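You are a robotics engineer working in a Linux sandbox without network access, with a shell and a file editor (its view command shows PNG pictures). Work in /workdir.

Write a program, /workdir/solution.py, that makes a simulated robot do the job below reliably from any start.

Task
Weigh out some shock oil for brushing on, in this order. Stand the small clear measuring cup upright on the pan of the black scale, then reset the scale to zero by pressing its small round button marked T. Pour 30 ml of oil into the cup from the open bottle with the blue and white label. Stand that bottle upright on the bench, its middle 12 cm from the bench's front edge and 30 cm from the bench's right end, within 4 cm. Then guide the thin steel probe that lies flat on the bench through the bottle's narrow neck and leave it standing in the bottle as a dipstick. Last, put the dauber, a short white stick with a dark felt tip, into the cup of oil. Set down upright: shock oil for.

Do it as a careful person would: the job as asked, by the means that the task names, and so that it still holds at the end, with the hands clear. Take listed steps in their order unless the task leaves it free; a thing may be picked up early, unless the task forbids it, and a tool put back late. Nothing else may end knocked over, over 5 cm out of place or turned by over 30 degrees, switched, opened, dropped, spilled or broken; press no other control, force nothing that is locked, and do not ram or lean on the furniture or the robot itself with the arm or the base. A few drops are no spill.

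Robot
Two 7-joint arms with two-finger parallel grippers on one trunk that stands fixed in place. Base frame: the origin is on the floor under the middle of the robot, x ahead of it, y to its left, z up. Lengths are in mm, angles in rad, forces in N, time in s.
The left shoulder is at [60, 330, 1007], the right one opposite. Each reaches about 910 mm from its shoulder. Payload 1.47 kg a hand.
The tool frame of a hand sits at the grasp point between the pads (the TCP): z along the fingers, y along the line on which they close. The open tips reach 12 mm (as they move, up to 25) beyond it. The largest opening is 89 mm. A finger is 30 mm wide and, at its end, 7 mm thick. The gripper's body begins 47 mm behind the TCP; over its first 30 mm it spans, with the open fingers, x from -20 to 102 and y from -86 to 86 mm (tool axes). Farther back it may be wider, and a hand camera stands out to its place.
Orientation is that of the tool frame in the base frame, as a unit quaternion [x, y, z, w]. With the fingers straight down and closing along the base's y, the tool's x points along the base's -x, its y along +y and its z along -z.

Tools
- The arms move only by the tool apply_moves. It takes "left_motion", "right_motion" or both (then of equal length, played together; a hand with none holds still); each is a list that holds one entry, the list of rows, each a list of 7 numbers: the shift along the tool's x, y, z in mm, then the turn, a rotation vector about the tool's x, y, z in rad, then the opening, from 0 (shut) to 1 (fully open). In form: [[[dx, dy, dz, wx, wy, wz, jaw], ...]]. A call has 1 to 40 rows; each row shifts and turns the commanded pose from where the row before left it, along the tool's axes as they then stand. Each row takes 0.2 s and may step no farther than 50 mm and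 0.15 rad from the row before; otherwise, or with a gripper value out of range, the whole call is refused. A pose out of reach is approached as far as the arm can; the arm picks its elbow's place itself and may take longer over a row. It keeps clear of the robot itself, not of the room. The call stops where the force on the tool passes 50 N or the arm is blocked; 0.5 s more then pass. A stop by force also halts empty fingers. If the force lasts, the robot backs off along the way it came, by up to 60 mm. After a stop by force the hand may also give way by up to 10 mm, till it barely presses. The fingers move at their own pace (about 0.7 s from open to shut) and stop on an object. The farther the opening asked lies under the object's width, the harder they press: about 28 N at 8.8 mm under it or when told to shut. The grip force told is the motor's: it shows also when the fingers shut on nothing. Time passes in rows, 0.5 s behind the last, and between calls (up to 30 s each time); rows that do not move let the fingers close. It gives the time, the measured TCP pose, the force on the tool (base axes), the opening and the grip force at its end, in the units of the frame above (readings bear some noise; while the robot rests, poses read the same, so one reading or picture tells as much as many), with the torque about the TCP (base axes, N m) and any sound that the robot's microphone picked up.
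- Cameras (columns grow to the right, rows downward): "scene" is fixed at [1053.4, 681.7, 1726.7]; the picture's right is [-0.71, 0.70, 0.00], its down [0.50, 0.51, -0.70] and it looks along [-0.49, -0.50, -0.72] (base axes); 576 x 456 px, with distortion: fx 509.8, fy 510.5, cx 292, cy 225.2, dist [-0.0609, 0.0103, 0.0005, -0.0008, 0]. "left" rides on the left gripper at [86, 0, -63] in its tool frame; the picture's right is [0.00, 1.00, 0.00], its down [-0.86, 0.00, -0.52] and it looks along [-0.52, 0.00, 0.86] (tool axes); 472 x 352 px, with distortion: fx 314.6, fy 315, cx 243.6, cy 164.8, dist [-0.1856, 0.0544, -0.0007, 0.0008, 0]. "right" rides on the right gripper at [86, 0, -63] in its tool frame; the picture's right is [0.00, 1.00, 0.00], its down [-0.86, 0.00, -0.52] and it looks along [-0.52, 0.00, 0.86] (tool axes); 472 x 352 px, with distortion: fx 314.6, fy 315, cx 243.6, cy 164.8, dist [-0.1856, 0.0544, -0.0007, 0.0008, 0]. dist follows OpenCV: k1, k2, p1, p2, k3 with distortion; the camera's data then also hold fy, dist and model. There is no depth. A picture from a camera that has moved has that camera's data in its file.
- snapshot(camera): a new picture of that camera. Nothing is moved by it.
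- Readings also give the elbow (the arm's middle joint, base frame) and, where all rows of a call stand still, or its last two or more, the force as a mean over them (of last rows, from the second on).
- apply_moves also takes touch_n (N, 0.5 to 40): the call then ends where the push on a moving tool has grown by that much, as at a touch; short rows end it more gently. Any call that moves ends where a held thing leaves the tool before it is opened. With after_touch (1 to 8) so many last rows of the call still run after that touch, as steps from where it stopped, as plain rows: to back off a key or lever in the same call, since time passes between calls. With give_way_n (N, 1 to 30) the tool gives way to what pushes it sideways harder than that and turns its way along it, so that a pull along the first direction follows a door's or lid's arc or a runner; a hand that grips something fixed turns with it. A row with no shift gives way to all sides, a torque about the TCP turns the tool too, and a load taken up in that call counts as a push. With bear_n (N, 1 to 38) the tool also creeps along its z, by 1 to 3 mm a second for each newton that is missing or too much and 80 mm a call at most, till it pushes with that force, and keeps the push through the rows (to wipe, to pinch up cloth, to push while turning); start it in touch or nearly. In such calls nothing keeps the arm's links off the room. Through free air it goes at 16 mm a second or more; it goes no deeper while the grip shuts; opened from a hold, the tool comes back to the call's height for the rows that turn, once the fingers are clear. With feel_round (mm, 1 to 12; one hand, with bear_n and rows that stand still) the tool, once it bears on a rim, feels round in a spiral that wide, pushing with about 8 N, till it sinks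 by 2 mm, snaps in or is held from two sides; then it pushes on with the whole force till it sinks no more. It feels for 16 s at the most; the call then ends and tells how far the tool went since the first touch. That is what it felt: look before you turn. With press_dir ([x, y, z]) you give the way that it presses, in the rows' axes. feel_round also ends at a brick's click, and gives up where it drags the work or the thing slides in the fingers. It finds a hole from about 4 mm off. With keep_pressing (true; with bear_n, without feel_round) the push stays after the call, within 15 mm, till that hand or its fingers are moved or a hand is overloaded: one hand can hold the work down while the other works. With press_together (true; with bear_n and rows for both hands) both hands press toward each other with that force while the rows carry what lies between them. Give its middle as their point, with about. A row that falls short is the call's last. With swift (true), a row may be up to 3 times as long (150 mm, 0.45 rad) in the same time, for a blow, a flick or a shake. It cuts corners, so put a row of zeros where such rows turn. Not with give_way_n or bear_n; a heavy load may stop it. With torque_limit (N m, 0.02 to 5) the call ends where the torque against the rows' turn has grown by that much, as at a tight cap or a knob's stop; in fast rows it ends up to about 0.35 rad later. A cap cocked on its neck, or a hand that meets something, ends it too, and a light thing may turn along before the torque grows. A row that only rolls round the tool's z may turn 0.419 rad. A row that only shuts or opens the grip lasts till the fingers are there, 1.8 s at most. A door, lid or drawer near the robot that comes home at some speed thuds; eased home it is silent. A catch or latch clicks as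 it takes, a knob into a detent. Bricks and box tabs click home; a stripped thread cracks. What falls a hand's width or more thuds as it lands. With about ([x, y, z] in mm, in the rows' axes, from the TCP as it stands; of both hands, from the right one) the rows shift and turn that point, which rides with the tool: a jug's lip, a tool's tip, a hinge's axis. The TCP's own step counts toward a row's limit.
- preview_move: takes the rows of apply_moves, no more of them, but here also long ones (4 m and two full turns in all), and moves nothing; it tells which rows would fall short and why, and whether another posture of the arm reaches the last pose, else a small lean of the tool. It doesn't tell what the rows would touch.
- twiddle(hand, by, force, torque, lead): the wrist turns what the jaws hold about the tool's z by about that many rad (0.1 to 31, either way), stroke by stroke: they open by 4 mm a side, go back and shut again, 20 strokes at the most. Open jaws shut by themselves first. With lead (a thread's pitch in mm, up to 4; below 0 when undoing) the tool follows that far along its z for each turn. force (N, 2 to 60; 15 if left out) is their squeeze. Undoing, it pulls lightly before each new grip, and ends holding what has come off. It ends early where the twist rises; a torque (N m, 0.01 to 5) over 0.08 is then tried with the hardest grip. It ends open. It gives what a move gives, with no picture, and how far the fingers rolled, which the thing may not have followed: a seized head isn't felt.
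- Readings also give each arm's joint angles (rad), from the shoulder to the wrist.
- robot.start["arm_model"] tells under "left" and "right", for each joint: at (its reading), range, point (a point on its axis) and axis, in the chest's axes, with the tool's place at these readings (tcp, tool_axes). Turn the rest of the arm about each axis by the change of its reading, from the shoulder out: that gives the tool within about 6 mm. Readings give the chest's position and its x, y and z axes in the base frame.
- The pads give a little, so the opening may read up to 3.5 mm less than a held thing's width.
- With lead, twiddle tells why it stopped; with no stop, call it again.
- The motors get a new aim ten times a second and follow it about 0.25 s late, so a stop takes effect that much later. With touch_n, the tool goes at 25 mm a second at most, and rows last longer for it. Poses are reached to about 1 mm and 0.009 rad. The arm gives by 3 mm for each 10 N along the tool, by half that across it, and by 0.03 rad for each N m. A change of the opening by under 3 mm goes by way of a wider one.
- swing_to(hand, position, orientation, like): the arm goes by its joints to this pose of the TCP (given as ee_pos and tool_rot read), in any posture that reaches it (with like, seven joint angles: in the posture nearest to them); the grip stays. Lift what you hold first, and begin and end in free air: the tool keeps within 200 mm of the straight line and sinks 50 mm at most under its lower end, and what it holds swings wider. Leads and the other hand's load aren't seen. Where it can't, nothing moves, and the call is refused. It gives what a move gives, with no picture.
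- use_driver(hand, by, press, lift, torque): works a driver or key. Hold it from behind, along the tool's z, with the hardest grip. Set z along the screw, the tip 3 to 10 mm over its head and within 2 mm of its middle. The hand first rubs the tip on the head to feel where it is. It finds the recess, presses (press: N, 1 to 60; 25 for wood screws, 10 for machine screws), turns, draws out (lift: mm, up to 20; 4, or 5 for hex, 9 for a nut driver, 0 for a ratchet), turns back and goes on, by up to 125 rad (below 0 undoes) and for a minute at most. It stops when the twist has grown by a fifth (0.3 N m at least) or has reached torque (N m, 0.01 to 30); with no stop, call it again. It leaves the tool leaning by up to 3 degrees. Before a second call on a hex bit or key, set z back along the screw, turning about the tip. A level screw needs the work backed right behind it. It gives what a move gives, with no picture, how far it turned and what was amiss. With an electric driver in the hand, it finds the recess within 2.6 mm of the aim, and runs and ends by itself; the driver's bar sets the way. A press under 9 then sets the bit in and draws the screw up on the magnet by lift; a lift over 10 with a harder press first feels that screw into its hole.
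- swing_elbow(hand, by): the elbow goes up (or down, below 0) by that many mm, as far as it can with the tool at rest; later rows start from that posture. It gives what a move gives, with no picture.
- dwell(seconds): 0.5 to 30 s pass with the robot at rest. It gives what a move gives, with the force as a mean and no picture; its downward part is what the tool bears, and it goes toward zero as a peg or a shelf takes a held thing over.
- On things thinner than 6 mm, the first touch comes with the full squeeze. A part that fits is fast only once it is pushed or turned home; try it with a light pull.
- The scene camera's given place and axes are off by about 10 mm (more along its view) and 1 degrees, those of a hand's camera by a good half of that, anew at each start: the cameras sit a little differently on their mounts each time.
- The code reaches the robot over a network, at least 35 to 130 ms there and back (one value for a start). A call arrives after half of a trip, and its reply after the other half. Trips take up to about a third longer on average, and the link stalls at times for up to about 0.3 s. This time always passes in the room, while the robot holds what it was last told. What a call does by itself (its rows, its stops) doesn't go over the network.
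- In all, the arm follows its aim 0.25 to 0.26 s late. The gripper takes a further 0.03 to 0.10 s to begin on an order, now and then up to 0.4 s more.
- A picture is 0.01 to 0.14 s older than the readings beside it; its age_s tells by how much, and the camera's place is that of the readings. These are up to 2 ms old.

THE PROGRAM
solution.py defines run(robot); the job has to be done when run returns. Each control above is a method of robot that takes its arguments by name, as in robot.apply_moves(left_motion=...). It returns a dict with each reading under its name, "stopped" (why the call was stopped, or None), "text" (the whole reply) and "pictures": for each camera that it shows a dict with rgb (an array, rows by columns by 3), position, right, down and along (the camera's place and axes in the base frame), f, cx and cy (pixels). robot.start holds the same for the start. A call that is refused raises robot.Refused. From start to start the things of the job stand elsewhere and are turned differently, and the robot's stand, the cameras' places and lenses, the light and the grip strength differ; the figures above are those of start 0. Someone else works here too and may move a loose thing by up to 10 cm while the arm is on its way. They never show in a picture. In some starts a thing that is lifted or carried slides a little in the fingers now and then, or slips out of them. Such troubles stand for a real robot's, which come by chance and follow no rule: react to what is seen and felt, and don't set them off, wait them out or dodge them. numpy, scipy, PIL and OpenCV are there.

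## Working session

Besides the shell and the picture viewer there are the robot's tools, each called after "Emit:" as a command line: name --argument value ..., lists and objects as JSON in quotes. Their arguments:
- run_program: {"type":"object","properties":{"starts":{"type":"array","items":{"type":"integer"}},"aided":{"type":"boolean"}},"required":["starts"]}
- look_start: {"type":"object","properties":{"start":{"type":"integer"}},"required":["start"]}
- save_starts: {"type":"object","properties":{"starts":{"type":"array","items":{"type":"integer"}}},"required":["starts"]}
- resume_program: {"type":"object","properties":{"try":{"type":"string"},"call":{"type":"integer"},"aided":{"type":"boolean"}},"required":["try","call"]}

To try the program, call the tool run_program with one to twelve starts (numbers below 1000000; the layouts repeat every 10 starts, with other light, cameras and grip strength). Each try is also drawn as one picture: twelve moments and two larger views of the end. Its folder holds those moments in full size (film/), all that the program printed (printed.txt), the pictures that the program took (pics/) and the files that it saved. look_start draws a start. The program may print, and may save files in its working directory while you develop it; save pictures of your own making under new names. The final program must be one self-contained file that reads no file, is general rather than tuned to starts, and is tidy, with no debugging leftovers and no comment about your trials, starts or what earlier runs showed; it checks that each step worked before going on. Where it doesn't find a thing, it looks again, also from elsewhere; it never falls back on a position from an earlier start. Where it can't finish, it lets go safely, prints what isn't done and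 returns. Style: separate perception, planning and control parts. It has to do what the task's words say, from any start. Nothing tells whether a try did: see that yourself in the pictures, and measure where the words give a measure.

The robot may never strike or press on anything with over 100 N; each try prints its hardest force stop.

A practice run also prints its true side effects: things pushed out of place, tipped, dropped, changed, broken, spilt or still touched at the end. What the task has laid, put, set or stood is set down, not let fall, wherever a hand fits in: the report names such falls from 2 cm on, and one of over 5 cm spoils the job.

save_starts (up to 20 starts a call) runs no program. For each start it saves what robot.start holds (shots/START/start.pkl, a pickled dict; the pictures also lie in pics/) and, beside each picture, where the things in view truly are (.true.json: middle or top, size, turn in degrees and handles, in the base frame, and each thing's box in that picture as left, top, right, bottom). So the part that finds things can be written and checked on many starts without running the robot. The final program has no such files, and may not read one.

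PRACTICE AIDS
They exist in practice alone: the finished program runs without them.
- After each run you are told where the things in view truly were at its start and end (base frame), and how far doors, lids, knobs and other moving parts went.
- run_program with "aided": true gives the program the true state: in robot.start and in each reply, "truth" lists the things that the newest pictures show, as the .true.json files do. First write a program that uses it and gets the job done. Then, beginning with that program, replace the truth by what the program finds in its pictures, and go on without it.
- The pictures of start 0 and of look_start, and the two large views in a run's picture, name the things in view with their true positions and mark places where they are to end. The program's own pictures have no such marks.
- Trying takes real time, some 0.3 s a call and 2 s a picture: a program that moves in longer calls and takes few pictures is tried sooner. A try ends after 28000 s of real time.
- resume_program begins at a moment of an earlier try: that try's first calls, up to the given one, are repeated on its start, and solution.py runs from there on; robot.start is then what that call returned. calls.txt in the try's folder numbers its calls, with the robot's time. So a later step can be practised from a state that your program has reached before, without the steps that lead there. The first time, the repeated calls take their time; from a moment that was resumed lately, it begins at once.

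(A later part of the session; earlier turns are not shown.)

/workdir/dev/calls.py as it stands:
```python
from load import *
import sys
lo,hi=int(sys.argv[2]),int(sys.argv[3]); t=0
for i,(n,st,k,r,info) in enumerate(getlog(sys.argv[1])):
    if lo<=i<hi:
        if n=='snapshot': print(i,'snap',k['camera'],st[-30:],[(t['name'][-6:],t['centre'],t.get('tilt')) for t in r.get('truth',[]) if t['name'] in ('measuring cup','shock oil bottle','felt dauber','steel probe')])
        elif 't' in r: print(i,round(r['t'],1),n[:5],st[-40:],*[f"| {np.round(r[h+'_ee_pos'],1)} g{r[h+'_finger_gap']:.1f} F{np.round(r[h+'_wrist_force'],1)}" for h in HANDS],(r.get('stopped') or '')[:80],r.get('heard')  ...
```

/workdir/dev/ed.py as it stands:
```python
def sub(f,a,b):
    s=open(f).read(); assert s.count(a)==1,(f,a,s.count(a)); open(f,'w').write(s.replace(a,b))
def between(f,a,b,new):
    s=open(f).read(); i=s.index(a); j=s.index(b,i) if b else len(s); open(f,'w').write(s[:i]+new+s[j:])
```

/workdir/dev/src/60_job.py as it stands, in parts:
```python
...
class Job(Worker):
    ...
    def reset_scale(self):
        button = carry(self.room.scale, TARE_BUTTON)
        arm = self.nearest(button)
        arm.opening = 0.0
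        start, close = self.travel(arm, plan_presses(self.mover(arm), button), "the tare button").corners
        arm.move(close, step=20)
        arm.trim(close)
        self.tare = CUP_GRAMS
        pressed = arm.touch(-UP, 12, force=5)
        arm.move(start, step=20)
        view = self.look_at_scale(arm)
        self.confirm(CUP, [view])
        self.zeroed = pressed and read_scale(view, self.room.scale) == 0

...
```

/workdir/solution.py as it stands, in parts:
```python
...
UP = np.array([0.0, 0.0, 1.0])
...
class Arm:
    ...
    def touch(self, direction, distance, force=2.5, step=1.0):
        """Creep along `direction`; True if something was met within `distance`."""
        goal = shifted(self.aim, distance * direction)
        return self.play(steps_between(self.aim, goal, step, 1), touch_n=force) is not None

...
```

```bash
cd /workdir/dev; export OMP_NUM_THREADS=1 OPENBLAS_NUM_THREADS=1; python calls.py 33.6054 88 140 | cut -c1-220; cat puddle.py; python puddle.py tmp/pud.png 033
```

```text
88 143.5 swing park/travel/swing | [ 421.5  381.5 1120.1] g70.5 F[0.7 0.2 0.3] | [ 419.4 -380.1 1140.5] g89.0 F[ 0.1 -0.3  0.3]  
89 144.8 apply park/travel/move | [ 421.5  381.5 1120.1] g70.5 F[0.3 0.3 0.7] | [ 420.9 -379.3 1120.4] g89.0 F[ 0.5  0.1 -0.2]  
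90 148.1 apply reset_scale/travel/move | [ 421.5  381.6 1120.1] g70.5 F[ 0.5  0.4 -0.3] | [582.3  -6.5 980.9] g0.2 F[ 0.2  0.3 -0.9]  
91 150.0 apply reset_scale/move | [ 421.5  381.6 1120.1] g70.5 F[-0.3  0.7  0.5] | [583.5  -6.9 909.5] g0.2 F[-0.3  0.3 -0.1]  
92 150.8 apply reset_scale/trim | [ 421.6  381.5 1120.1] g70.5 F[0. 0. 0.] | [583.9  -5.3 909.7] g0.2 F[-0.5 -0.2 -0.3]  
93 151.5 apply reset_scale/trim | [ 421.5  381.5 1120.1] g70.5 F[0.  0.4 0.1] | [584.6  -6.9 910.8] g0.2 F[-0.1 -1.3 -0.7]  
94 154.5 apply reset_scale/touch | [ 421.4  381.6 1120.1] g70.5 F[-0.4  0.  -0.8] | [585.   -5.4 902.8] g0.2 F[-0.1  1.4  4.8]  click
95 156.7 apply reset_scale/move | [ 421.5  381.6 1120.1] g70.5 F[ 0.2 -0.1  0.4] | [581.9  -5.9 980.2] g0.2 F[-0.3 -0.1 -0.7]  
96 158.3 apply set_scale/look_at_scale/look/travel/move | [ 421.5  381.5 1120.1] g70.5 F[ 0.3 -0.2  0.1] | [ 583.7   -5.8 1060.8] g88.8 F[ 0.6  0.6 -0.2]  
97 161.6 swing et_scale/look_at_scale/look/travel/swing | [ 421.5  381.4 1120.1] g70.5 F[-0.7  0.  -0.1] | [ 529.   -20.5 1060.2] g88.8 F[ 0.3 -1.2 -0.2]  
98 163.4 apply set_scale/look_at_scale/look/travel/move | [ 421.5  381.6 1120.1] g70.5 F[-0.1  0.3 -0.4] | [528.2 -21.  948.2] g88.8 F[ 0.8  0.6 -0.1]  
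99 snap right _scale/look_at_scale/look/view [('ng cup', [687.0, 50.0, 903.0], 0), ('bottle', [677.0, 269.0, 909.0], 0), (' probe', [625.0, -270.0, 863.0], 89), ('dauber', [568.0, 552.0, 895.0], 0)]
100 165.1 apply wind_up/free_hands/rise | [ 421.5  381.5 1120.1] g70.5 F[ 0.6  0.5 -0.1] | [ 527.9  -20.3 1008.8] g88.8 F[-0.8  1.  -0.6]  
101 166.7 apply wind_up/park/travel/move | [ 421.5  381.5 1120.1] g70.5 F[-0.9  0.1 -0.1] | [ 529.3  -22.5 1060.9] g88.8 F[-0.5  0.1  0.3]  
102 169.8 swing wind_up/park/travel/swing | [ 421.6  381.5 1120. ] g70.5 F[0.2 0.8 0.2] | [ 419.5 -379.8 1139.8] g88.8 F[ 0.1 -0.9  0.6]  
103 171.0 apply wind_up/park/travel/move | [ 421.5  381.6 1120.1] g70.5 F[-0.5 -0.6  0.3] | [ 419.7 -380.  1119.9] g88.8 F[ 0.6  0.6 -0.1]  
104 172.2 apply survey/look/travel/move | [ 419.7  380.9 1139.2] g88.6 F[-0.4  0.3 -0.1] | [ 419.7 -380.  1120. ] g88.8 F[-0.1  0.3 -0.1]  
105 174.7 swing survey/look/travel/swing | [ 482.9  437.2 1060.7] g88.6 F[ 0.6 -0.1 -0.3] | [ 419.9 -379.9 1119.9] g88.8 F[ 0.5  1.1 -0.3]  
106 175.8 apply survey/look/travel/move | [ 483.3  436.5 1023.7] g88.6 F[0.1 0.5 0.1] | [ 419.9 -379.8 1119.9] g88.8 F[ 0.5 -0.5  0.6]  
107 snap left survey/look/view [('ng cup', [687.0, 50.0, 903.0], 0), ('bottle', [677.0, 269.0, 909.0], 0), (' probe', [625.0, -270.0, 863.0], 89), ('dauber', [568.0, 552.0, 895.0], 0)]
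108 177.1 apply survey/look/travel/move | [ 483.5  437.6 1058.9] g88.6 F[-0.3  0.1  0.1] | [ 419.9 -379.9 1119.9] g88.8 F[ 0.2 -0.8 -0.4]  
109 178.5 swing survey/look/travel/swing | [ 488.   349.1 1059.4] g88.6 F[0.1 0.5 0.5] | [ 419.9 -379.7 1120. ] g88.8 F[-0.4  0.9  0.4]  
110 179.7 apply survey/look/travel/move | [ 487.6  349.1 1023.8] g88.6 F[0.  0.6 0. ] | [ 419.8 -380.  1119.9] g88.8 F[ 0.3  0.6 -0.6]  
111 snap left survey/look/view [('ng cup', [687.0, 50.0, 903.0], 0), ('bottle', [677.0, 269.0, 909.0], 0), (' probe', [625.0, -270.0, 863.0], 89), ('dauber', [568.0, 552.0, 895.0], 0)]
112 181.1 apply survey/look/travel/move | [ 487.7  349.  1023.6] g88.6 F[ 0.2 -0.3  1.1] | [ 420.9 -379.9 1139.3] g88.8 F[ 0.4  0.  -1. ]  
113 184.2 swing survey/look/travel/swing | [ 487.7  348.9 1023.6] g88.6 F[-0.1  0.2 -0.5] | [ 435.9 -299.3 1059.8] g88.8 F[ 0.7  0.2 -0.1]  
114 185.3 apply survey/look/travel/move | [ 487.7  348.9 1023.6] g88.6 F[-0.1  0.5 -0.2] | [ 436.3 -297.9 1026.1] g88.8 F[-0.2 -0.4  0.5]  
115 snap right survey/look/view [('ng cup', [687.0, 50.0, 903.0], 0), ('bottle', [677.0, 269.0, 909.0], 0), (' probe', [625.0, -270.0, 863.0], 89), ('dauber', [568.0, 552.0, 895.0], 0)]
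116 186.6 apply survey/look_at_scale/look/travel/move | [ 487.7  349.  1023.6] g88.6 F[-0.2 -0.1 -0.2] | [ 437.1 -299.9 1060.5] g88.8 F[-0.4  0.8 -0.3]  
117 188.5 swing survey/look_at_scale/look/travel/swing | [ 487.7  349.1 1023.5] g88.6 F[-0.2  0.4  0.7] | [ 503.5  -49.7 1059.4] g88.8 F[-0.9  0.2  0. ]  
118 190.1 apply survey/look_at_scale/look/travel/move | [ 487.7  349.  1023.6] g88.6 F[-0.1 -0.2 -0.1] | [ 504.4  -51.4 1006. ] g88.8 F[-0.5  0.  -0.7]  
119 snap right survey/look_at_scale/look/view [('ng cup', [687.0, 50.0, 903.0], 0), ('bottle', [677.0, 269.0, 909.0], 0), (' probe', [625.0, -270.0, 863.0], 89), ('dauber', [568.0, 552.0, 895.0], 0)]
120 193.0 apply survey/park/travel/move | [ 419.7  379.9 1119.9] g88.6 F[-0.3  0.1 -0.1] | [ 504.7  -51.8 1006.1] g88.8 F[1.1 0.5 0.2]  
121 194.6 apply survey/park/travel/move | [ 419.8  379.8 1120. ] g88.6 F[-0.3 -0.6 -0.3] | [ 504.4  -51.7 1058.3] g88.8 F[-0.4 -0.5 -0.1]  
122 197.3 swing survey/park/travel/swing | [ 420.   379.8 1120. ] g88.6 F[ 1.1 -0.2  0.3] | [ 420.1 -379.7 1140.3] g88.8 F[ 0.3  0.1 -0.9]  
123 198.5 apply survey/park/travel/move | [ 419.8  379.8 1120. ] g88.6 F[ 0.  -0.2 -0.8] | [ 419.7 -380.4 1120.1] g88.8 F[0.1 0.2 0.3]  
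124 199.7 apply survey/look_at_scale/look/travel/move | [ 419.7  379.4 1140.7] g88.6 F[-1.3 -0.7 -0.5] | [ 419.8 -380.4 1120.1] g88.8 F[-0.2  0.1  0.1]  
125 202.4 swing survey/look_at_scale/look/travel/swing | [ 463.3   77.1 1059.9] g88.6 F[ 0.2 -0.4  0. ] | [ 419.8 -380.5 1120.1] g88.8 F[-0.2 -0.8  0. ]  
126 204.1 apply survey/look_at_scale/look/travel/move | [463.8  76.8 956.1] g88.6 F[-0.8  0.1  1.1] | [ 419.8 -380.5 1120.1] g88.8 F[-0.4 -0.3 -0.1]  
127 snap left survey/look_at_scale/look/view [('ng cup', [687.0, 50.0, 903.0], 0), ('bottle', [677.0, 269.0, 909.0], 0), (' probe', [625.0, -270.0, 863.0], 89), ('dauber', [568.0, 552.0, 895.0], 0)]
128 206.1 apply survey/park/travel/move | [ 461.5   78.  1059.5] g88.6 F[-0.9 -0.3  0.4] | [ 420.  -380.5 1120. ] g88.8 F[-0.5  0.7  0.1]  
129 208.7 swing survey/park/travel/swing | [ 419.6  380.5 1140.1] g88.6 F[0.4 0.5 0.5] | [ 420.1 -380.4 1119.9] g88.8 F[ 0.   0.4 -0.5]  
130 209.8 apply survey/park/travel/move | [ 420.2  380.4 1120.3] g88.6 F[0.5 0.  0.2] | [ 420.  -380.4 1120. ] g88.8 F[-1.3 -0.8  0.4]  
131 228.7 apply reset_scale/travel/move | [ 420.5  380.7 1120.2] g88.6 F[-0.5 -0.1 -0.2] | [584.5  -5.8 978.9] g0.0 F[0.6 0.5 0.2]  
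132 230.6 apply reset_scale/move | [ 420.5  380.6 1120.1] g88.6 F[-0.2 -0.4  0.6] | [582.1  -4.5 910.2] g0.0 F[0.1 0.  0.4]  
133 231.4 apply reset_scale/trim | [ 420.5  380.6 1120.1] g88.6 F[ 0.7 -0.6  0.5] | [583.7  -6.6 911.3] g0.0 F[ 0.3 -0.3  0.2]  
134 232.2 apply reset_scale/trim | [ 420.5  380.6 1120.1] g88.6 F[-0.1 -0.4 -0.3] | [584.1  -5.4 910.6] g0.0 F[-0.2 -0.6  0.2]  
135 234.8 apply reset_scale/touch | [ 420.4  380.6 1120.1] g88.6 F[0.1 0.2 0.3] | [585.6  -6.5 903.5] g0.0 F[-0.9  0.2  2.2] stopped in row 10 (right hand): the force on the tool changed by as much as was  click
136 236.7 apply reset_scale/move | [ 420.5  380.6 1120.1] g88.6 F[-1.   0.4  0. ] | [583.   -5.4 979.5] g0.0 F[0.5 0.2 0.8]  
137 238.3 apply set_scale/look_at_scale/look/travel/move | [ 420.5  380.6 1120.1] g88.6 F[-0.4 -0.2  0.1] | [ 583.7   -5.5 1057.7] g88.6 F[-0.5  0.4  0.9]  
138 241.9 swing et_scale/look_at_scale/look/travel/swing | [ 420.5  380.5 1120.1] g88.6 F[-0.1  0.2 -0.9] | [ 528.7  -21.3 1059.9] g88.6 F[-0.3 -0.2  0.8]  
139 243.6 apply set_scale/look_at_scale/look/travel/move | [ 420.4  380.6 1120.1] g88.6 F[ 0.2  0.1 -0.3] | [526.7 -20.6 948.9] g88.6 F[ 0.   0.5 -0.3]  
from load import *
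import sys
ims=[]
for run in sys.argv[2:]:
    for d in sorted(glob.glob(f'/workdir/runs/{run}_start*'),key=lambda d:int(d.split('start')[-1])):
        s=int(d.split('start')[-1]); ps=sorted(glob.glob(d+'/pics/*.png'))
        if not ps: continue
        p=ps[-1]; pic=json.load(open(p[:-3]+'json')); pic['rgb']=cv2.imread(p)[...,::-1].copy()
        v=View(pic); c=v.project(carry(truth_room(s).scale,PAN)+15*UP).astype(int)
        im=cv2.copyMakeBorder(cv2.imread(p),80,80,80,80,cv2.BORDER_CONSTANT)[c[1]+30:c[1]+130,c[0]+15:c[0]+135]
        if im.shape[:2]!=(100,120): im=np.zeros((100,120,3),np.uint8)
        im=cv2.resize(np.uint8(255*(im/255)**0.7),(204,170),interpolation=cv2.INTER_CUBIC); cv2.putText(im,f'{run}.{s}',(3,14),0,0.5,(0,255,0),1); ims.append(im)
mont(ims,sys.argv[1],7)
```

View /workdir/dev/tmp/pud.png

```text
The path /workdir/dev/tmp/pud.png does not exist. Please provide a valid path.
```

```bash
cd /workdir/dev; cat mont.py; ls ../runs/033_start6054 ../runs/033_start6054/pics | head -20; ls /workdir/tmp | tail -5; cat chk.py
```

```text
import sys,cv2,numpy as np,glob,os
def mont(files,out,cols=3,scale=1.0,size=None):
    ims=[]
    for f in files:
        im=cv2.imread(f) if isinstance(f,str) else f.copy()
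        if size is None: size=(int(im.shape[1]*scale),int(im.shape[0]*scale))
        im=cv2.resize(im,size,interpolation=cv2.INTER_CUBIC if size[0]>im.shape[1] else cv2.INTER_AREA)
        if isinstance(f,str): cv2.putText(im,os.path.basename(f)[:-4],(4,14),0,0.5,(0,255,0),1)
        ims.append(im)
    while len(ims)%cols: ims.append(np.zeros_like(ims[0]))
    cv2.imwrite(out,np.vstack([np.hstack(ims[i:i+cols]) for i in range(0,len(ims),cols)]))
if __name__=='__main__':
    mont(sys.argv[4:],sys.argv[1],int(sys.argv[2]),float(sys.argv[3]))
../runs/033_start6054:
calls.txt
film
film.png
log.pkl
notes.pkl
pics
printed.txt
solution.py

../runs/033_start6054/pics:
000_left.json
000_left.png
000_right.json
000_right.png
000_scene.json
000_scene.png
008_right.json
008_right.png
011_right.json
scene_b.png
scene_c.png
stream.png
z.png
z644.png
import sys,glob,os,cv2,numpy as np
from mont import mont
run=sys.argv[1]; dirs=sorted(glob.glob(f'/workdir/runs/{run}_start*'),key=lambda d:int(d.split('start')[-1]))
ims=[]
for d in dirs:
    calls=[l.split()[3] for l in open(d+'/calls.txt') if len(l.split())>3]
    pics=[p for p in sorted(glob.glob(d+'/pics/*.png')) if not os.path.basename(p).startswith('000')]
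    snaps=[i for i,c in enumerate(calls) if c=='snapshot']; assert len(snaps)==len(pics),(d,len(snaps),len(pics))
    dw=[i for i,c in enumerate(calls) if c=='dwell']
    after=next(k for k,i in enumerate(snaps) if i>dw[-1])
    first_pair=next(k for k in range(len(snaps)-1) if snaps[k+1]==snaps[k]+1)
    for k,name in ((first_pair,'before pour'),(after,'after pour'),(len(pics)-7,'probe'),(len(pics)-1,'last')):
        im=cv2.imread(pics[k]); cv2.putText(im,d.split('_')[-1]+' '+name,(4,20),0,0.7,(0,255,0),2); ims.append(im)
for j in range(0,len(ims),20): mont(ims[j:j+20],f'/workdir/tmp/chk_{run}_{j//20}.png',4,0.75)
```

```bash
cd /workdir/dev; export OMP_NUM_THREADS=1 OPENBLAS_NUM_THREADS=1; python puddle.py ../tmp/pud.png 033; python chk.py 033
```

```text
(no output)
```

View /workdir/tmp/pud.png

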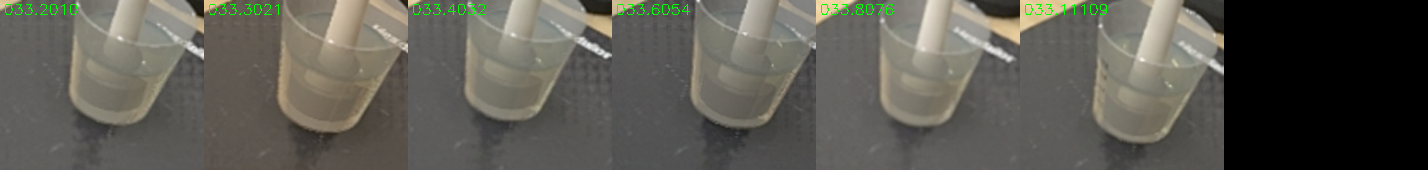

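View /workdir/tmp/chk_033_0.png

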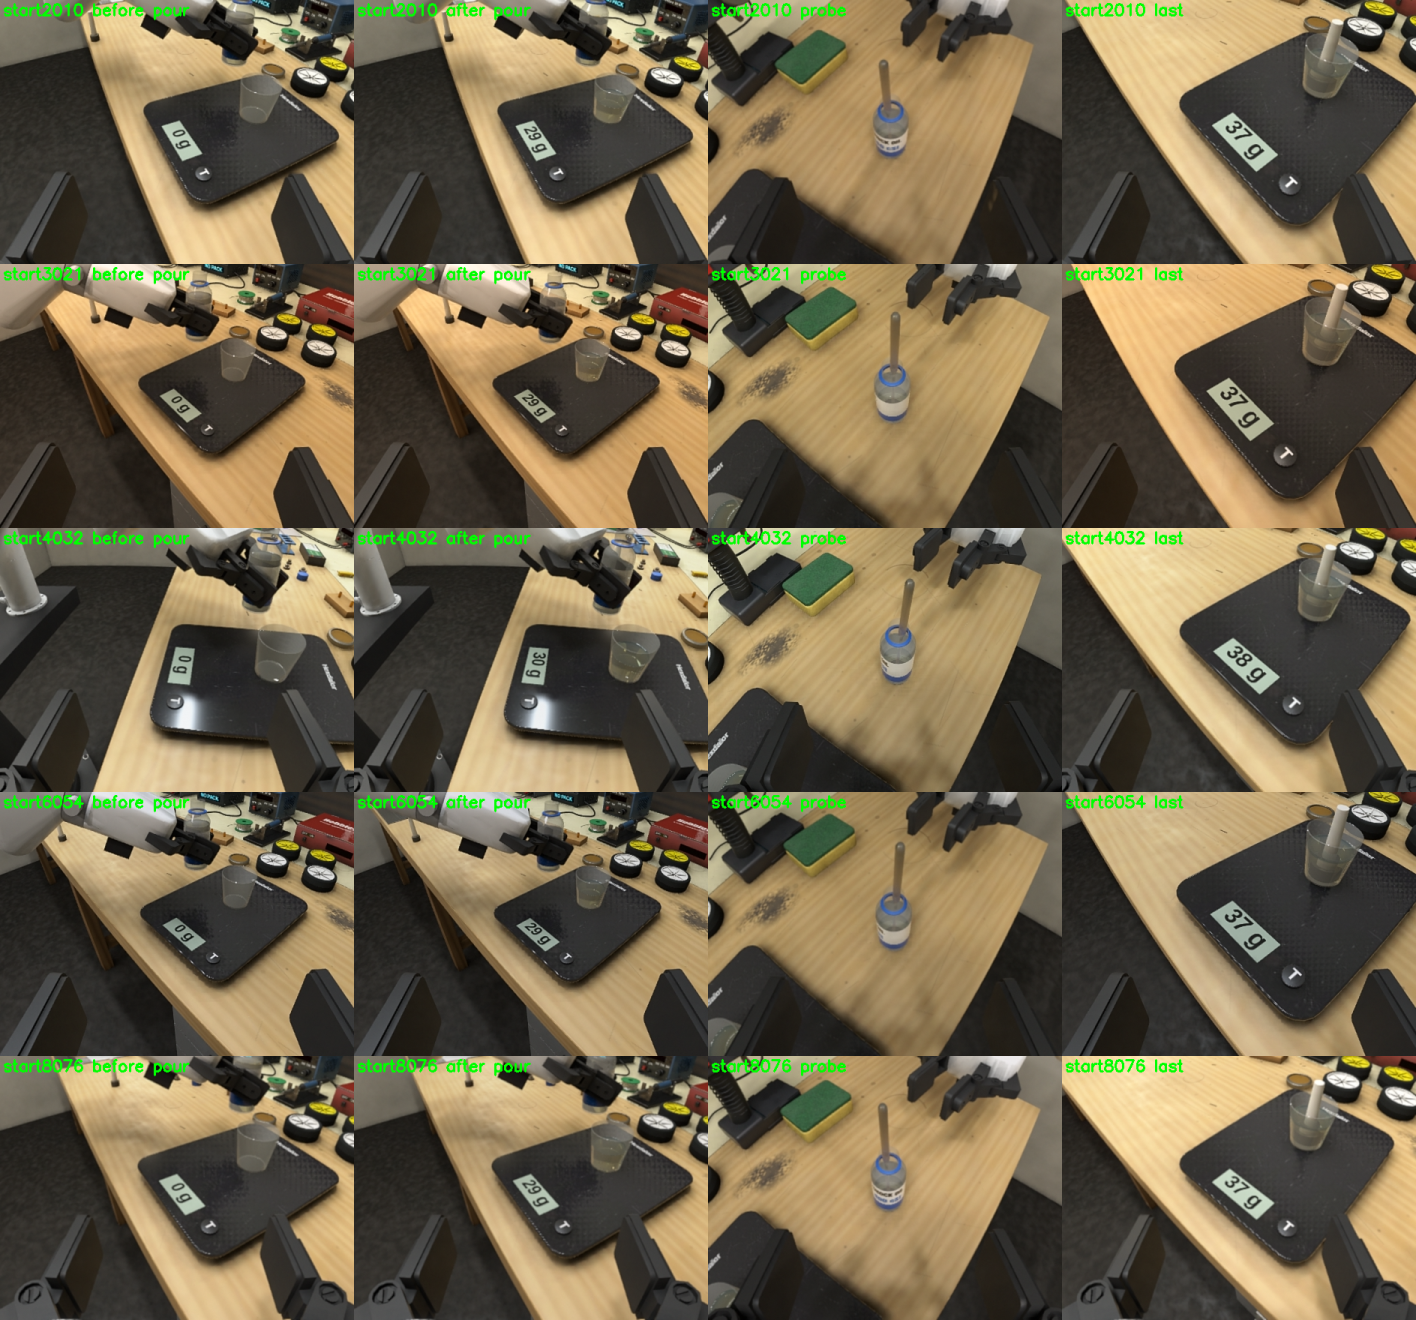

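```bash
cd /workdir/dev; python - <<'E'
from ed import *
sub('src/60_job.py','arm.touch(-UP, 12, force=5)','arm.touch(-UP, 16, force=5)')
E
cat src/*.py > ../solution.py; cp ../solution.py final_c.py; python -m py_compile ../solution.py; awk 'length>120' ../solution.py; python -m pyflakes ../solution.py 2>&1 | head
```

```text
python3.13: No module named pyflakes
```

Emit:
run_program --starts '[12010,13021,14032,15043,16054,17065,18076,19087,20098,21109]'

```text
start 12010: the program ran to its end; ended at 1185 s after 667 calls; force stops 0; side effects: none; picture: runs/034_start12010/film.png
truly, at the start (base frame, mm): measuring cup middle [692.0, 233.0, 885.0], turned 98.0 degrees; kitchen scale pan top [638.0, 0.0, 878.0], turned -90.0 degrees; kitchen scale tare button middle [534.0, -55.0, 879.0], slid to -0.0 (shut 0.0, open 2.0); shock oil bottle middle [581.0, 236.0, 909.0], turned -122.0 degrees; bench front top [605.0, 100.0, 860.0], turned -90.0 degrees; steel probe middle [575.0, -320.0, 863.0], turned -90.0 degrees; shock oil top [581.0, 236.0, 864.0], turned -122.0 degrees; felt dauber middle [492.0, 402.0, 895.0], turned -155.0 degrees; kitchen scale middle [620.0, 0.0, 869.0], turned -90.0 degrees
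truly, at the end (base frame, mm): measuring cup middle [637.0, 0.0, 903.0], turned 93.0 degrees; kitchen scale pan top [638.0, 0.0, 878.0], turned -90.0 degrees; kitchen scale tare button middle [534.0, -55.0, 879.0], slid to -0.0 (shut 0.0, open 2.0); shock oil bottle middle [597.0, -198.0, 909.0], turned -172.0 degrees; bench front top [605.0, 100.0, 860.0], turned -90.0 degrees; steel probe middle [595.0, -197.0, 938.0], turned -167.0 degrees; shock oil top [597.0, -198.0, 864.0], turned -172.0 degrees; felt dauber middle [633.0, -9.0, 918.0], turned 128.0 degrees; pinion gear middle [747.0, 389.0, 865.0], turned -40.0 degrees; pinion gear middle [763.0, 428.0, 865.0], turned -90.0 degrees; oil bottle cap middle [770.0, 330.0, 867.0], turned -90.0 degrees; steering wheel of the transmitter middle [811.0, -218.0, 1016.0], turned to -0.0 degrees (shut 0.0, open 35.0); sponge middle [770.0, -253.0, 876.0]; pinion gear middle [786.0, 378.0, 865.0], turned 10.0 degrees
truly, parts that move: kitchen scale tare button slides from 0 (shut) to 2 (open) mm: -0 at the start, -0 to 1.4 on the way, -0 at the end; steering wheel of the transmitter turns from 0 (shut) to 35 (open) degrees: -0 at the start, -0 to -0 on the way, -0 at the end; transmitter switch slides from 0 (shut) to 8 (open) mm: 0 at the start, 0 to 0 on the way, 0 at the end; battery hatch turns from 0 (shut) to 150 (open) degrees: -0 at the start, -0 to -0 on the way, -0 at the end; throttle trigger slides from 0 (shut) to 12 (open) mm: -0 at the start, -0 to -0 on the way, -0 at the end
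Mishap: the left arm stopped: stopped in row 17 (left hand): the held thing left the tool; the commanded pose is now the measured one.
Mishap: the left arm stopped: it fell short.
Mishap: the left arm stopped: stopped (left hand): the held thing left the tool; the commanded pose is now the measured one.
Mishap: the dauber does not show in the cup.
Mishap: the dauber was not found.
Mishap: the dauber was not found.
Mishap: the dauber was not found.
Not done: put dauber in cup.

start 13021: the program ran to its end; ended at 446 s after 288 calls; force stops 0; side effects: none; picture: runs/034_start13021/film.png
truly, at the start (base frame, mm): measuring cup middle [724.0, 264.0, 885.0], turned 153.0 degrees; kitchen scale pan top [688.0, 50.0, 878.0], turned -90.0 degrees; kitchen scale tare button middle [584.0, -5.0, 879.0], slid to -0.0 (shut 0.0, open 2.0); shock oil bottle middle [646.0, 298.0, 909.0], turned 146.0 degrees; bench front top [655.0, 150.0, 860.0], turned -90.0 degrees; steel probe middle [625.0, -270.0, 863.0], turned -90.0 degrees; shock oil top [646.0, 298.0, 864.0], turned 146.0 degrees; felt dauber middle [603.0, 405.0, 895.0], turned 143.0 degrees
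truly, at the end (base frame, mm): measuring cup middle [687.0, 51.0, 903.0], turned 120.0 degrees; kitchen scale pan top [688.0, 50.0, 878.0], turned -90.0 degrees; kitchen scale tare button middle [584.0, -5.0, 879.0], slid to -0.0 (shut 0.0, open 2.0); shock oil bottle middle [642.0, -146.0, 909.0], turned 96.0 degrees; bench front top [655.0, 150.0, 860.0], turned -90.0 degrees; steel probe middle [645.0, -147.0, 938.0], turned 176.0 degrees; shock oil top [642.0, -146.0, 864.0], turned 96.0 degrees; felt dauber middle [686.0, 50.0, 917.0], turned 112.0 degrees
truly, parts that move: kitchen scale tare button slides from 0 (shut) to 2 (open) mm: -0 at the start, -0 to 1.4 on the way, -0 at the end; steering wheel of the transmitter turns from 0 (shut) to 35 (open) degrees: -0 at the start, -0 to -0 on the way, -0 at the end; transmitter switch slides from 0 (shut) to 8 (open) mm: 0 at the start, 0 to 0 on the way, 0 at the end; battery hatch turns from 0 (shut) to 150 (open) degrees: -0 at the start, -0 to -0 on the way, -0 at the end; throttle trigger slides from 0 (shut) to 12 (open) mm: -0 at the start, -0 to -0 on the way, -0 at the end
Done, with 29 g of oil in the cup.

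start 14032: the program ran to its end; ended at 461 s after 301 calls; force stops 0; side effects: none; picture: runs/034_start14032/film.png
truly, at the start (base frame, mm): measuring cup middle [662.0, 175.0, 885.0], turned 145.0 degrees; kitchen scale pan top [688.0, 0.0, 878.0], turned -90.0 degrees; kitchen scale tare button middle [584.0, -55.0, 879.0], slid to -0.0 (shut 0.0, open 2.0); shock oil bottle middle [783.0, 186.0, 909.0], turned 147.0 degrees; bench front top [655.0, 100.0, 860.0], turned -90.0 degrees; steel probe middle [626.0, -320.0, 863.0], turned -90.0 degrees; shock oil top [783.0, 186.0, 864.0], turned 147.0 degrees; felt dauber middle [724.0, 343.0, 895.0], turned -67.0 degrees; kitchen scale middle [670.0, 0.0, 869.0], turned -90.0 degrees
truly, at the end (base frame, mm): measuring cup middle [688.0, 0.0, 903.0], turned 127.0 degrees; kitchen scale pan top [688.0, 0.0, 878.0], turned -90.0 degrees; kitchen scale tare button middle [584.0, -55.0, 879.0], slid to -0.0 (shut 0.0, open 2.0); shock oil bottle middle [648.0, -199.0, 909.0], turned 116.0 degrees; bench front top [655.0, 100.0, 860.0], turned -90.0 degrees; steel probe middle [650.0, -201.0, 938.0], turned -174.0 degrees; shock oil top [649.0, -199.0, 864.0], turned 116.0 degrees; felt dauber middle [688.0, 1.0, 917.0], turned -96.0 degrees
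truly, parts that move: kitchen scale tare button slides from 0 (shut) to 2 (open) mm: -0 at the start, -0 to 1.3 on the way, -0 at the end; steering wheel of the transmitter turns from 0 (shut) to 35 (open) degrees: -0 at the start, -0 to -0 on the way, -0 at the end; transmitter switch slides from 0 (shut) to 8 (open) mm: 0 at the start, 0 to 0 on the way, 0 at the end; battery hatch turns from 0 (shut) to 150 (open) degrees: -0 at the start, -0 to -0 on the way, -0 at the end; throttle trigger slides from 0 (shut) to 12 (open) mm: -0 at the start, -0 to -0 on the way, -0 at the end
Mishap: the cup is not where it was.
Done, with 29 g of oil in the cup.

start 15043: the program ran to its end; ended at 444 s after 292 calls; force stops 0; side effects: none; picture: runs/034_start15043/film.png
truly, at the start (base frame, mm): measuring cup middle [730.0, 225.0, 885.0], turned -107.0 degrees; kitchen scale pan top [638.0, 0.0, 878.0], turned -90.0 degrees; kitchen scale tare button middle [534.0, -55.0, 879.0], slid to -0.0 (shut 0.0, open 2.0); shock oil bottle middle [632.0, 245.0, 909.0], turned 54.0 degrees; bench front top [605.0, 100.0, 860.0], turned -90.0 degrees; steel probe middle [575.0, -320.0, 863.0], turned -90.0 degrees; shock oil top [632.0, 245.0, 864.0], turned 54.0 degrees; felt dauber middle [536.0, 281.0, 895.0], turned -118.0 degrees; kitchen scale middle [620.0, 0.0, 869.0], turned -90.0 degrees
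truly, at the end (base frame, mm): measuring cup middle [637.0, 0.0, 903.0], turned -99.0 degrees; kitchen scale pan top [638.0, 0.0, 878.0], turned -90.0 degrees; kitchen scale tare button middle [534.0, -55.0, 879.0], slid to -0.0 (shut 0.0, open 2.0); shock oil bottle middle [595.0, -201.0, 909.0], turned 108.0 degrees; bench front top [605.0, 100.0, 860.0], turned -90.0 degrees; steel probe middle [595.0, -204.0, 938.0], turned 179.0 degrees; shock oil top [595.0, -201.0, 864.0], turned 108.0 degrees; felt dauber middle [635.0, -1.0, 917.0], turned -142.0 degrees; pinion gear middle [747.0, 389.0, 865.0], turned -40.0 degrees; pinion gear middle [763.0, 428.0, 865.0], turned -90.0 degrees; oil bottle cap middle [770.0, 330.0, 867.0], turned -90.0 degrees; steering wheel of the transmitter middle [811.0, -218.0, 1016.0], turned to -0.0 degrees (shut 0.0, open 35.0); sponge middle [770.0, -253.0, 876.0]; pinion gear middle [786.0, 378.0, 865.0], turned 10.0 degrees
truly, parts that move: kitchen scale tare button slides from 0 (shut) to 2 (open) mm: -0 at the start, -0 to 1.6 on the way, -0 at the end; steering wheel of the transmitter turns from 0 (shut) to 35 (open) degrees: -0 at the start, -0 to -0 on the way, -0 at the end; transmitter switch slides from 0 (shut) to 8 (open) mm: 0 at the start, 0 to 0 on the way, 0 at the end; battery hatch turns from 0 (shut) to 150 (open) degrees: -0 at the start, -0 to -0 on the way, -0 at the end; throttle trigger slides from 0 (shut) to 12 (open) mm: -0 at the start, -0 to -0 on the way, -0 at the end
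Done, with 29 g of oil in the cup.

start 16054: the program ran to its end; ended at 408 s after 279 calls; force stops 0; side effects: none; picture: runs/034_start16054/film.png
truly, at the start (base frame, mm): measuring cup middle [603.0, 223.0, 885.0], turned 36.0 degrees; kitchen scale pan top [688.0, 50.0, 878.0], turned -90.0 degrees; kitchen scale tare button middle [584.0, -5.0, 879.0], slid to -0.0 (shut 0.0, open 2.0); shock oil bottle middle [677.0, 269.0, 909.0], turned 146.0 degrees; bench front top [655.0, 150.0, 860.0], turned -90.0 degrees; steel probe middle [626.0, -270.0, 863.0], turned -90.0 degrees; shock oil top [677.0, 269.0, 864.0], turned 146.0 degrees; felt dauber middle [568.0, 552.0, 895.0], turned -104.0 degrees
truly, at the end (base frame, mm): measuring cup middle [688.0, 48.0, 903.0], turned 24.0 degrees; kitchen scale pan top [688.0, 50.0, 878.0], turned -90.0 degrees; kitchen scale tare button middle [584.0, -5.0, 879.0], slid to -0.0 (shut 0.0, open 2.0); shock oil bottle middle [648.0, -148.0, 909.0], turned 113.0 degrees; bench front top [655.0, 150.0, 860.0], turned -90.0 degrees; steel probe middle [651.0, -146.0, 938.0], turned -165.0 degrees; shock oil top [648.0, -148.0, 864.0], turned 113.0 degrees; felt dauber middle [687.0, 46.0, 917.0], turned -156.0 degrees
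truly, parts that move: kitchen scale tare button slides from 0 (shut) to 2 (open) mm: -0 at the start, -0 to 1.4 on the way, -0 at the end; steering wheel of the transmitter turns from 0 (shut) to 35 (open) degrees: -0 at the start, -0 to -0 on the way, -0 at the end; transmitter switch slides from 0 (shut) to 8 (open) mm: 0 at the start, 0 to 0 on the way, 0 at the end; battery hatch turns from 0 (shut) to 150 (open) degrees: -0 at the start, -0 to -0 on the way, -0 at the end; throttle trigger slides from 0 (shut) to 12 (open) mm: -0 at the start, -0 to -0 on the way, -0 at the end; speed dial turns from 0 (shut) to 180 (open) degrees: 0 at the start, 0 to 0 on the way, 0 at the end
Done, with 28 g of oil in the cup.

start 17065: the program ran to its end; ended at 415 s after 292 calls; force stops 0; side effects: none; picture: runs/034_start17065/film.png
truly, at the start (base frame, mm): measuring cup middle [683.0, 247.0, 885.0], turned -110.0 degrees; kitchen scale pan top [688.0, 50.0, 878.0], turned -90.0 degrees; kitchen scale tare button middle [584.0, -5.0, 879.0], slid to -0.0 (shut 0.0, open 2.0); shock oil bottle middle [783.0, 237.0, 909.0], turned 174.0 degrees; bench front top [655.0, 150.0, 860.0], turned -90.0 degrees; steel probe middle [625.0, -270.0, 863.0], turned -90.0 degrees; shock oil top [783.0, 237.0, 864.0], turned 174.0 degrees; felt dauber middle [690.0, 442.0, 895.0], turned 14.0 degrees
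truly, at the end (base frame, mm): measuring cup middle [690.0, 50.0, 903.0], turned -127.0 degrees; kitchen scale pan top [688.0, 50.0, 878.0], turned -90.0 degrees; kitchen scale tare button middle [584.0, -5.0, 879.0], slid to -0.0 (shut 0.0, open 2.0); shock oil bottle middle [647.0, -152.0, 909.0], turned 143.0 degrees; bench front top [655.0, 150.0, 860.0], turned -90.0 degrees; steel probe middle [646.0, -149.0, 938.0], turned -152.0 degrees; shock oil top [647.0, -152.0, 864.0], turned 143.0 degrees; felt dauber middle [689.0, 49.0, 917.0], turned -20.0 degrees
truly, parts that move: kitchen scale tare button slides from 0 (shut) to 2 (open) mm: -0 at the start, -0 to 1.4 on the way, -0 at the end; steering wheel of the transmitter turns from 0 (shut) to 35 (open) degrees: -0 at the start, -0 to -0 on the way, -0 at the end; transmitter switch slides from 0 (shut) to 8 (open) mm: 0 at the start, 0 to 0 on the way, 0 at the end; battery hatch turns from 0 (shut) to 150 (open) degrees: -0 at the start, -0 to -0 on the way, -0 at the end; throttle trigger slides from 0 (shut) to 12 (open) mm: -0 at the start, -0 to -0 on the way, -0 at the end
Done, with 29 g of oil in the cup.

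start 18076: the program ran to its end; ended at 402 s after 279 calls; force stops 0; side effects: none; picture: runs/034_start18076/film.png
truly, at the start (base frame, mm): measuring cup middle [690.0, 164.0, 885.0], turned 130.0 degrees; kitchen scale pan top [738.0, 0.0, 878.0], turned -90.0 degrees; kitchen scale tare button middle [634.0, -55.0, 879.0], slid to -0.0 (shut 0.0, open 2.0); shock oil bottle middle [810.0, 238.0, 909.0], turned -121.0 degrees; bench front top [705.0, 100.0, 860.0], turned -90.0 degrees; steel probe middle [676.0, -320.0, 863.0], turned -90.0 degrees; shock oil top [810.0, 238.0, 864.0], turned -121.0 degrees; felt dauber middle [693.0, 438.0, 895.0], turned -104.0 degrees
truly, at the end (base frame, mm): measuring cup middle [735.0, -1.0, 903.0], turned 125.0 degrees; kitchen scale pan top [738.0, 0.0, 878.0], turned -90.0 degrees; kitchen scale tare button middle [634.0, -55.0, 879.0], slid to -0.0 (shut 0.0, open 2.0); shock oil bottle middle [695.0, -197.0, 909.0], turned -149.0 degrees; bench front top [705.0, 100.0, 860.0], turned -90.0 degrees; steel probe middle [692.0, -195.0, 938.0], turned -165.0 degrees; shock oil top [695.0, -197.0, 864.0], turned -149.0 degrees; felt dauber middle [737.0, 1.0, 917.0], turned -129.0 degrees
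truly, parts that move: kitchen scale tare button slides from 0 (shut) to 2 (open) mm: -0 at the start, -0 to 1.5 on the way, -0 at the end; steering wheel of the transmitter turns from 0 (shut) to 35 (open) degrees: -0 at the start, -0 to -0 on the way, -0 at the end; transmitter switch slides from 0 (shut) to 8 (open) mm: 0 at the start, 0 to 0 on the way, 0 at the end; battery hatch turns from 0 (shut) to 150 (open) degrees: -0 at the start, -0 to -0 on the way, -0 at the end; throttle trigger slides from 0 (shut) to 12 (open) mm: -0 at the start, -0 to -0 on the way, -0 at the end
Done, with 29 g of oil in the cup.

start 19087: the program ran to its end; ended at 425 s after 294 calls; force stops 0; side effects: none; picture: runs/034_start19087/film.png
truly, at the start (base frame, mm): measuring cup middle [766.0, 222.0, 885.0], turned -15.0 degrees; kitchen scale pan top [688.0, 0.0, 878.0], turned -90.0 degrees; kitchen scale tare button middle [584.0, -55.0, 879.0], slid to -0.0 (shut 0.0, open 2.0); shock oil bottle middle [696.0, 201.0, 909.0], turned -87.0 degrees; bench front top [655.0, 100.0, 860.0], turned -90.0 degrees; steel probe middle [625.0, -320.0, 863.0], turned -90.0 degrees; shock oil top [696.0, 201.0, 864.0], turned -87.0 degrees; felt dauber middle [622.0, 128.0, 895.0], turned -117.0 degrees
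truly, at the end (base frame, mm): measuring cup middle [688.0, -1.0, 903.0], turned -34.0 degrees; kitchen scale pan top [688.0, 0.0, 878.0], turned -90.0 degrees; kitchen scale tare button middle [584.0, -55.0, 879.0], slid to -0.0 (shut 0.0, open 2.0); shock oil bottle middle [647.0, -200.0, 909.0], turned -87.0 degrees; bench front top [655.0, 100.0, 860.0], turned -90.0 degrees; steel probe middle [649.0, -201.0, 938.0], turned -162.0 degrees; shock oil top [647.0, -200.0, 864.0], turned -87.0 degrees; felt dauber middle [688.0, -1.0, 917.0], turned -125.0 degrees
truly, parts that move: kitchen scale tare button slides from 0 (shut) to 2 (open) mm: -0 at the start, -0 to 1.4 on the way, -0 at the end; steering wheel of the transmitter turns from 0 (shut) to 35 (open) degrees: -0 at the start, -0 to -0 on the way, -0 at the end; transmitter switch slides from 0 (shut) to 8 (open) mm: 0 at the start, 0 to 0 on the way, 0 at the end; battery hatch turns from 0 (shut) to 150 (open) degrees: -0 at the start, -0 to -0 on the way, -0 at the end; throttle trigger slides from 0 (shut) to 12 (open) mm: -0 at the start, -0 to -0 on the way, -0 at the end
Done, with 30 g of oil in the cup.

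start 20098: the program ran to its end; ended at 462 s after 297 calls; force stops 0; side effects: none; picture: runs/034_start20098/film.png
truly, at the start (base frame, mm): measuring cup middle [703.0, 186.0, 885.0], turned -167.0 degrees; kitchen scale pan top [738.0, 50.0, 878.0], turned -90.0 degrees; kitchen scale tare button middle [634.0, -5.0, 879.0], slid to -0.0 (shut 0.0, open 2.0); shock oil bottle middle [821.0, 292.0, 909.0], turned -39.0 degrees; bench front top [705.0, 150.0, 860.0], turned -90.0 degrees; steel probe middle [675.0, -270.0, 863.0], turned -90.0 degrees; shock oil top [821.0, 292.0, 864.0], turned -39.0 degrees; felt dauber middle [614.0, 239.0, 895.0], turned -173.0 degrees
truly, at the end (base frame, mm): measuring cup middle [737.0, 50.0, 903.0], turned -176.0 degrees; kitchen scale pan top [738.0, 50.0, 878.0], turned -90.0 degrees; kitchen scale tare button middle [634.0, -5.0, 879.0], slid to -0.0 (shut 0.0, open 2.0); shock oil bottle middle [704.0, -153.0, 909.0], turned -52.0 degrees; bench front top [705.0, 150.0, 860.0], turned -90.0 degrees; steel probe middle [706.0, -151.0, 938.0], turned 133.0 degrees; shock oil top [704.0, -153.0, 864.0], turned -52.0 degrees; felt dauber middle [735.0, 50.0, 917.0], turned 174.0 degrees
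truly, parts that move: kitchen scale tare button slides from 0 (shut) to 2 (open) mm: -0 at the start, -0 to 1.4 on the way, -0 at the end; steering wheel of the transmitter turns from 0 (shut) to 35 (open) degrees: -0 at the start, -0 to -0 on the way, -0 at the end; transmitter switch slides from 0 (shut) to 8 (open) mm: 0 at the start, 0 to 0 on the way, 0 at the end; battery hatch turns from 0 (shut) to 150 (open) degrees: -0 at the start, -0 to -0 on the way, -0 at the end; throttle trigger slides from 0 (shut) to 12 (open) mm: -0 at the start, -0 to -0 on the way, -0 at the end
Mishap: the cup is not where it was.
Done, with 29 g of oil in the cup.

start 21109: the program ran to its end; ended at 406 s after 287 calls; force stops 0; side effects: none; picture: runs/034_start21109/film.png
truly, at the start (base frame, mm): measuring cup middle [747.0, 197.0, 885.0], turned -124.0 degrees; kitchen scale pan top [688.0, 50.0, 878.0], turned -90.0 degrees; kitchen scale tare button middle [584.0, -5.0, 879.0], slid to -0.0 (shut 0.0, open 2.0); shock oil bottle middle [676.0, 268.0, 909.0], turned 74.0 degrees; bench front top [655.0, 150.0, 860.0], turned -90.0 degrees; steel probe middle [626.0, -270.0, 863.0], turned -90.0 degrees; shock oil top [676.0, 268.0, 864.0], turned 74.0 degrees; felt dauber middle [561.0, 164.0, 895.0], turned 117.0 degrees; kitchen scale middle [670.0, 50.0, 869.0], turned -90.0 degrees
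truly, at the end (base frame, mm): measuring cup middle [686.0, 51.0, 903.0], turned -137.0 degrees; kitchen scale pan top [688.0, 50.0, 878.0], turned -90.0 degrees; kitchen scale tare button middle [584.0, -5.0, 879.0], slid to -0.0 (shut 0.0, open 2.0); shock oil bottle middle [643.0, -149.0, 909.0], turned 40.0 degrees; bench front top [655.0, 150.0, 860.0], turned -90.0 degrees; steel probe middle [643.0, -146.0, 938.0], turned -174.0 degrees; shock oil top [643.0, -149.0, 864.0], turned 40.0 degrees; felt dauber middle [683.0, 49.0, 917.0], turned 111.0 degrees
truly, parts that move: kitchen scale tare button slides from 0 (shut) to 2 (open) mm: -0 at the start, -0 to 1.4 on the way, -0 at the end; steering wheel of the transmitter turns from 0 (shut) to 35 (open) degrees: -0 at the start, -0 to -0 on the way, -0 at the end; transmitter switch slides from 0 (shut) to 8 (open) mm: 0 at the start, 0 to 0 on the way, 0 at the end; battery hatch turns from 0 (shut) to 150 (open) degrees: -0 at the start, -0 to -0 on the way, -0 at the end; throttle trigger slides from 0 (shut) to 12 (open) mm: -0 at the start, -0 to -0 on the way, -0 at the end
Done, with 30 g of oil in the cup.
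```

```bash
cd /workdir/runs/034_start12010; ls pics | wc -l; sed -n '200,480p' calls.txt | awk '{printf "%s:%s:%s ", $1,$2,substr($4,1,4)} END{print ""}'; head -3 calls.txt; ls pics/*.png | tail -70 | xargs -n1 basename | tr '\n' ' '
```

```text
346
200:269.2:snap 201:270.4:appl 202:270.5:snap 203:270.5:snap 204:271.7:appl 205:271.8:snap 206:271.9:snap 207:276.7:appl 208:278.7:dwel 209:278.8:snap 210:280.5:appl 211:283.3:swin 212:284.5:appl 213:288.3:appl 214:288.4:snap 215:291.0:appl 216:293.7:appl 217:294.9:appl 218:298.1:appl 219:298.1:snap 220:302.2:appl 221:304.1:appl 222:307.9:swin 223:309.7:appl 224:309.7:snap 225:311.6:appl 226:311.6:snap 227:314.8:appl 228:314.8:snap 229:316.9:appl 230:318.0:appl 231:318.8:appl 232:319.6:appl 233:320.8:appl 234:322.5:appl 235:329.4:appl 236:330.9:appl 237:333.6:swin 238:336.0:appl 239:336.1:snap 240:340.6:appl 241:340.7:snap 242:343.5:appl 243:344.3:appl 244:346.9:appl 245:347.6:appl 246:351.3:appl 247:352.1:appl 248:354.1:appl 249:355.2:appl 250:357.2:appl 251:357.3:snap 252:361.0:appl 253:362.9:appl 254:365.8:swin 255:367.0:appl 256:370.1:appl 257:370.2:snap 258:371.8:appl 259:371.8:snap 260:374.1:appl 261:374.2:snap 262:375.4:appl 263:377.1:appl 264:381.2:appl 265:382.6:appl 266:385.6:appl 267:386.9:appl 268:389.8:swin 269:391.0:appl 270:391.0:snap 271:393.0:appl 272:393.1:snap 273:394.3:appl 274:396.4:swin 275:397.5:appl 276:397.6:snap 277:398.8:appl 278:401.3:swin 279:402.9:appl 280:402.9:snap 281:404.2:appl 282:406.4:appl 283:408.0:appl 284:411.0:swin 285:412.2:appl 286:416.1:appl 287:416.9:appl 288:420.3:appl 289:421.5:appl 290:423.6:swin 291:424.8:appl 292:424.8:snap 293:426.8:appl 294:426.9:snap 295:428.1:appl 296:430.2:swin 297:431.3:appl 298:431.4:snap 299:432.6:appl 300:435.2:swin 301:436.8:appl 302:436.9:snap 303:438.1:appl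 304:441.0:swin 305:442.1:appl 306:443.8:appl 307:446.5:swin 308:447.7:appl 309:448.9:appl 310:451.9:swin 311:453.5:appl 312:453.6:snap 313:455.2:appl 314:458.2:swin 315:459.4:appl 316:480.0:appl 317:480.0:snap 318:481.8:appl 319:481.9:snap 320:484.8:appl 321:484.9:snap 322:488.6:appl 323:489.8:appl 324:490.6:appl 325:491.8:appl 326:493.5:appl 327:496.5:appl 328:500.6:swin 329:502.8:appl 330:503.9:appl 331:511.0:appl 332:512.0:appl 333:514.9:appl 334:517.0:appl 335:517.0:snap 336:518.9:appl 337:518.9:snap 338:522.0:appl 339:522.1:snap 340:523.3:appl 341:525.2:appl 342:526.4:appl 343:527.1:appl 344:527.9:appl 345:529.1:appl 346:530.8:appl 347:533.4:appl 348:534.1:swin 349:535.5:appl 350:536.7:appl 351:540.0:swin 352:541.2:appl 353:542.6:appl 354:545.8:swin 355:546.9:appl 356:547.0:snap 357:549.0:appl 358:549.1:snap 359:550.4:appl 360:552.4:swin 361:553.6:appl 362:553.6:snap 363:554.9:appl 364:557.3:swin 365:558.9:appl 366:559.0:snap 367:560.3:appl 368:563.1:swin 369:564.3:appl 370:565.9:appl 371:568.7:swin 372:569.9:appl 373:571.1:appl 374:574.1:swin 375:575.7:appl 376:575.8:snap 377:577.4:appl 378:580.6:swin 379:581.8:appl 380:598.5:appl 381:601.7:swin 382:603.5:appl 383:603.5:snap 384:605.4:appl 385:605.4:snap 386:608.5:appl 387:608.6:snap 388:610.8:appl 389:611.9:appl 390:612.7:appl 391:613.9:appl 392:615.6:appl 393:618.2:appl 394:619.7:appl 395:628.2:appl 396:632.2:appl 397:633.8:appl 398:635.0:appl 399:638.1:swin 400:639.9:appl 401:639.9:snap 402:640.0:snap 403:641.9:appl 404:645.0:appl 405:645.8:appl 406:647.0:appl 407:648.0:appl 408:650.4:appl 409:652.0:appl 410:654.7:swin 411:655.8:appl 412:657.6:appl 413:661.0:swin 414:662.2:appl 415:663.4:appl 416:666.1:swin 417:667.9:appl 418:668.0:snap 419:669.9:appl 420:671.5:appl 421:674.2:swin 422:675.4:appl 423:676.6:appl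 424:680.2:swin 425:681.4:appl 426:681.5:snap 427:683.5:appl 428:683.5:snap 429:684.8:appl 430:686.8:swin 431:688.0:appl 432:688.0:snap 433:689.3:appl 434:691.7:swin 435:693.3:appl 436:693.4:snap 437:694.6:appl 438:697.5:swin 439:698.6:appl 440:700.2:appl 441:703.1:swin 442:704.3:appl 443:705.5:appl 444:708.5:swin 445:710.1:appl 446:710.1:snap 447:711.8:appl 448:715.0:swin 449:716.1:appl 450:733.3:appl 451:736.4:swin 452:738.0:appl 453:738.1:snap 454:740.1:appl 455:740.1:snap 456:741.4:appl 457:744.1:swin 458:745.7:appl 459:745.7:snap 460:747.6:appl 461:751.4:swin 462:753.2:appl 463:753.2:snap 464:754.9:appl 465:758.0:swin 466:759.2:appl 467:760.8:appl 468:763.6:swin 469:764.8:appl 470:766.0:appl 471:769.0:swin 472:770.6:appl 473:770.7:snap 474:772.3:appl 475:775.5:swin 476:776.6:appl 477:791.1:appl 478:793.6:swin 479:794.8:appl 480:794.8:snap 
1 1.9 s apply_moves
2 5.0 s swing_to
3 6.2 s apply_moves
309_left.png 313_right.png 318_right.png 332_left.png 334_left.png 338_right.png 342_right.png 353_left.png 359_left.png 361_left.png 363_left.png 378_left.png 380_left.png 382_left.png 400_left.png 402_left.png 406_right.png 410_right.png 421_left.png 429_left.png 431_left.png 433_left.png 449_right.png 450_left.png 467_right.png 475_left.png 477_left.png 481_right.png 485_right.png 496_left.png 503_left.png 505_left.png 510_right.png 514_right.png 524_left.png 532_left.png 534_left.png 538_right.png 542_right.png 552_left.png 560_left.png 562_left.png 566_right.png 570_right.png 580_left.png 588_left.png 590_left.png 594_right.png 598_right.png 608_left.png 616_left.png 618_left.png 622_right.png 626_right.png 636_left.png 644_left.png 646_left.png 650_right.png 654_right.png 664_left.png 672_left.png 674_left.png 678_right.png 682_right.png 692_left.png 700_left.png 702_left.png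 706_right.png 710_right.png 720_left.png 
```

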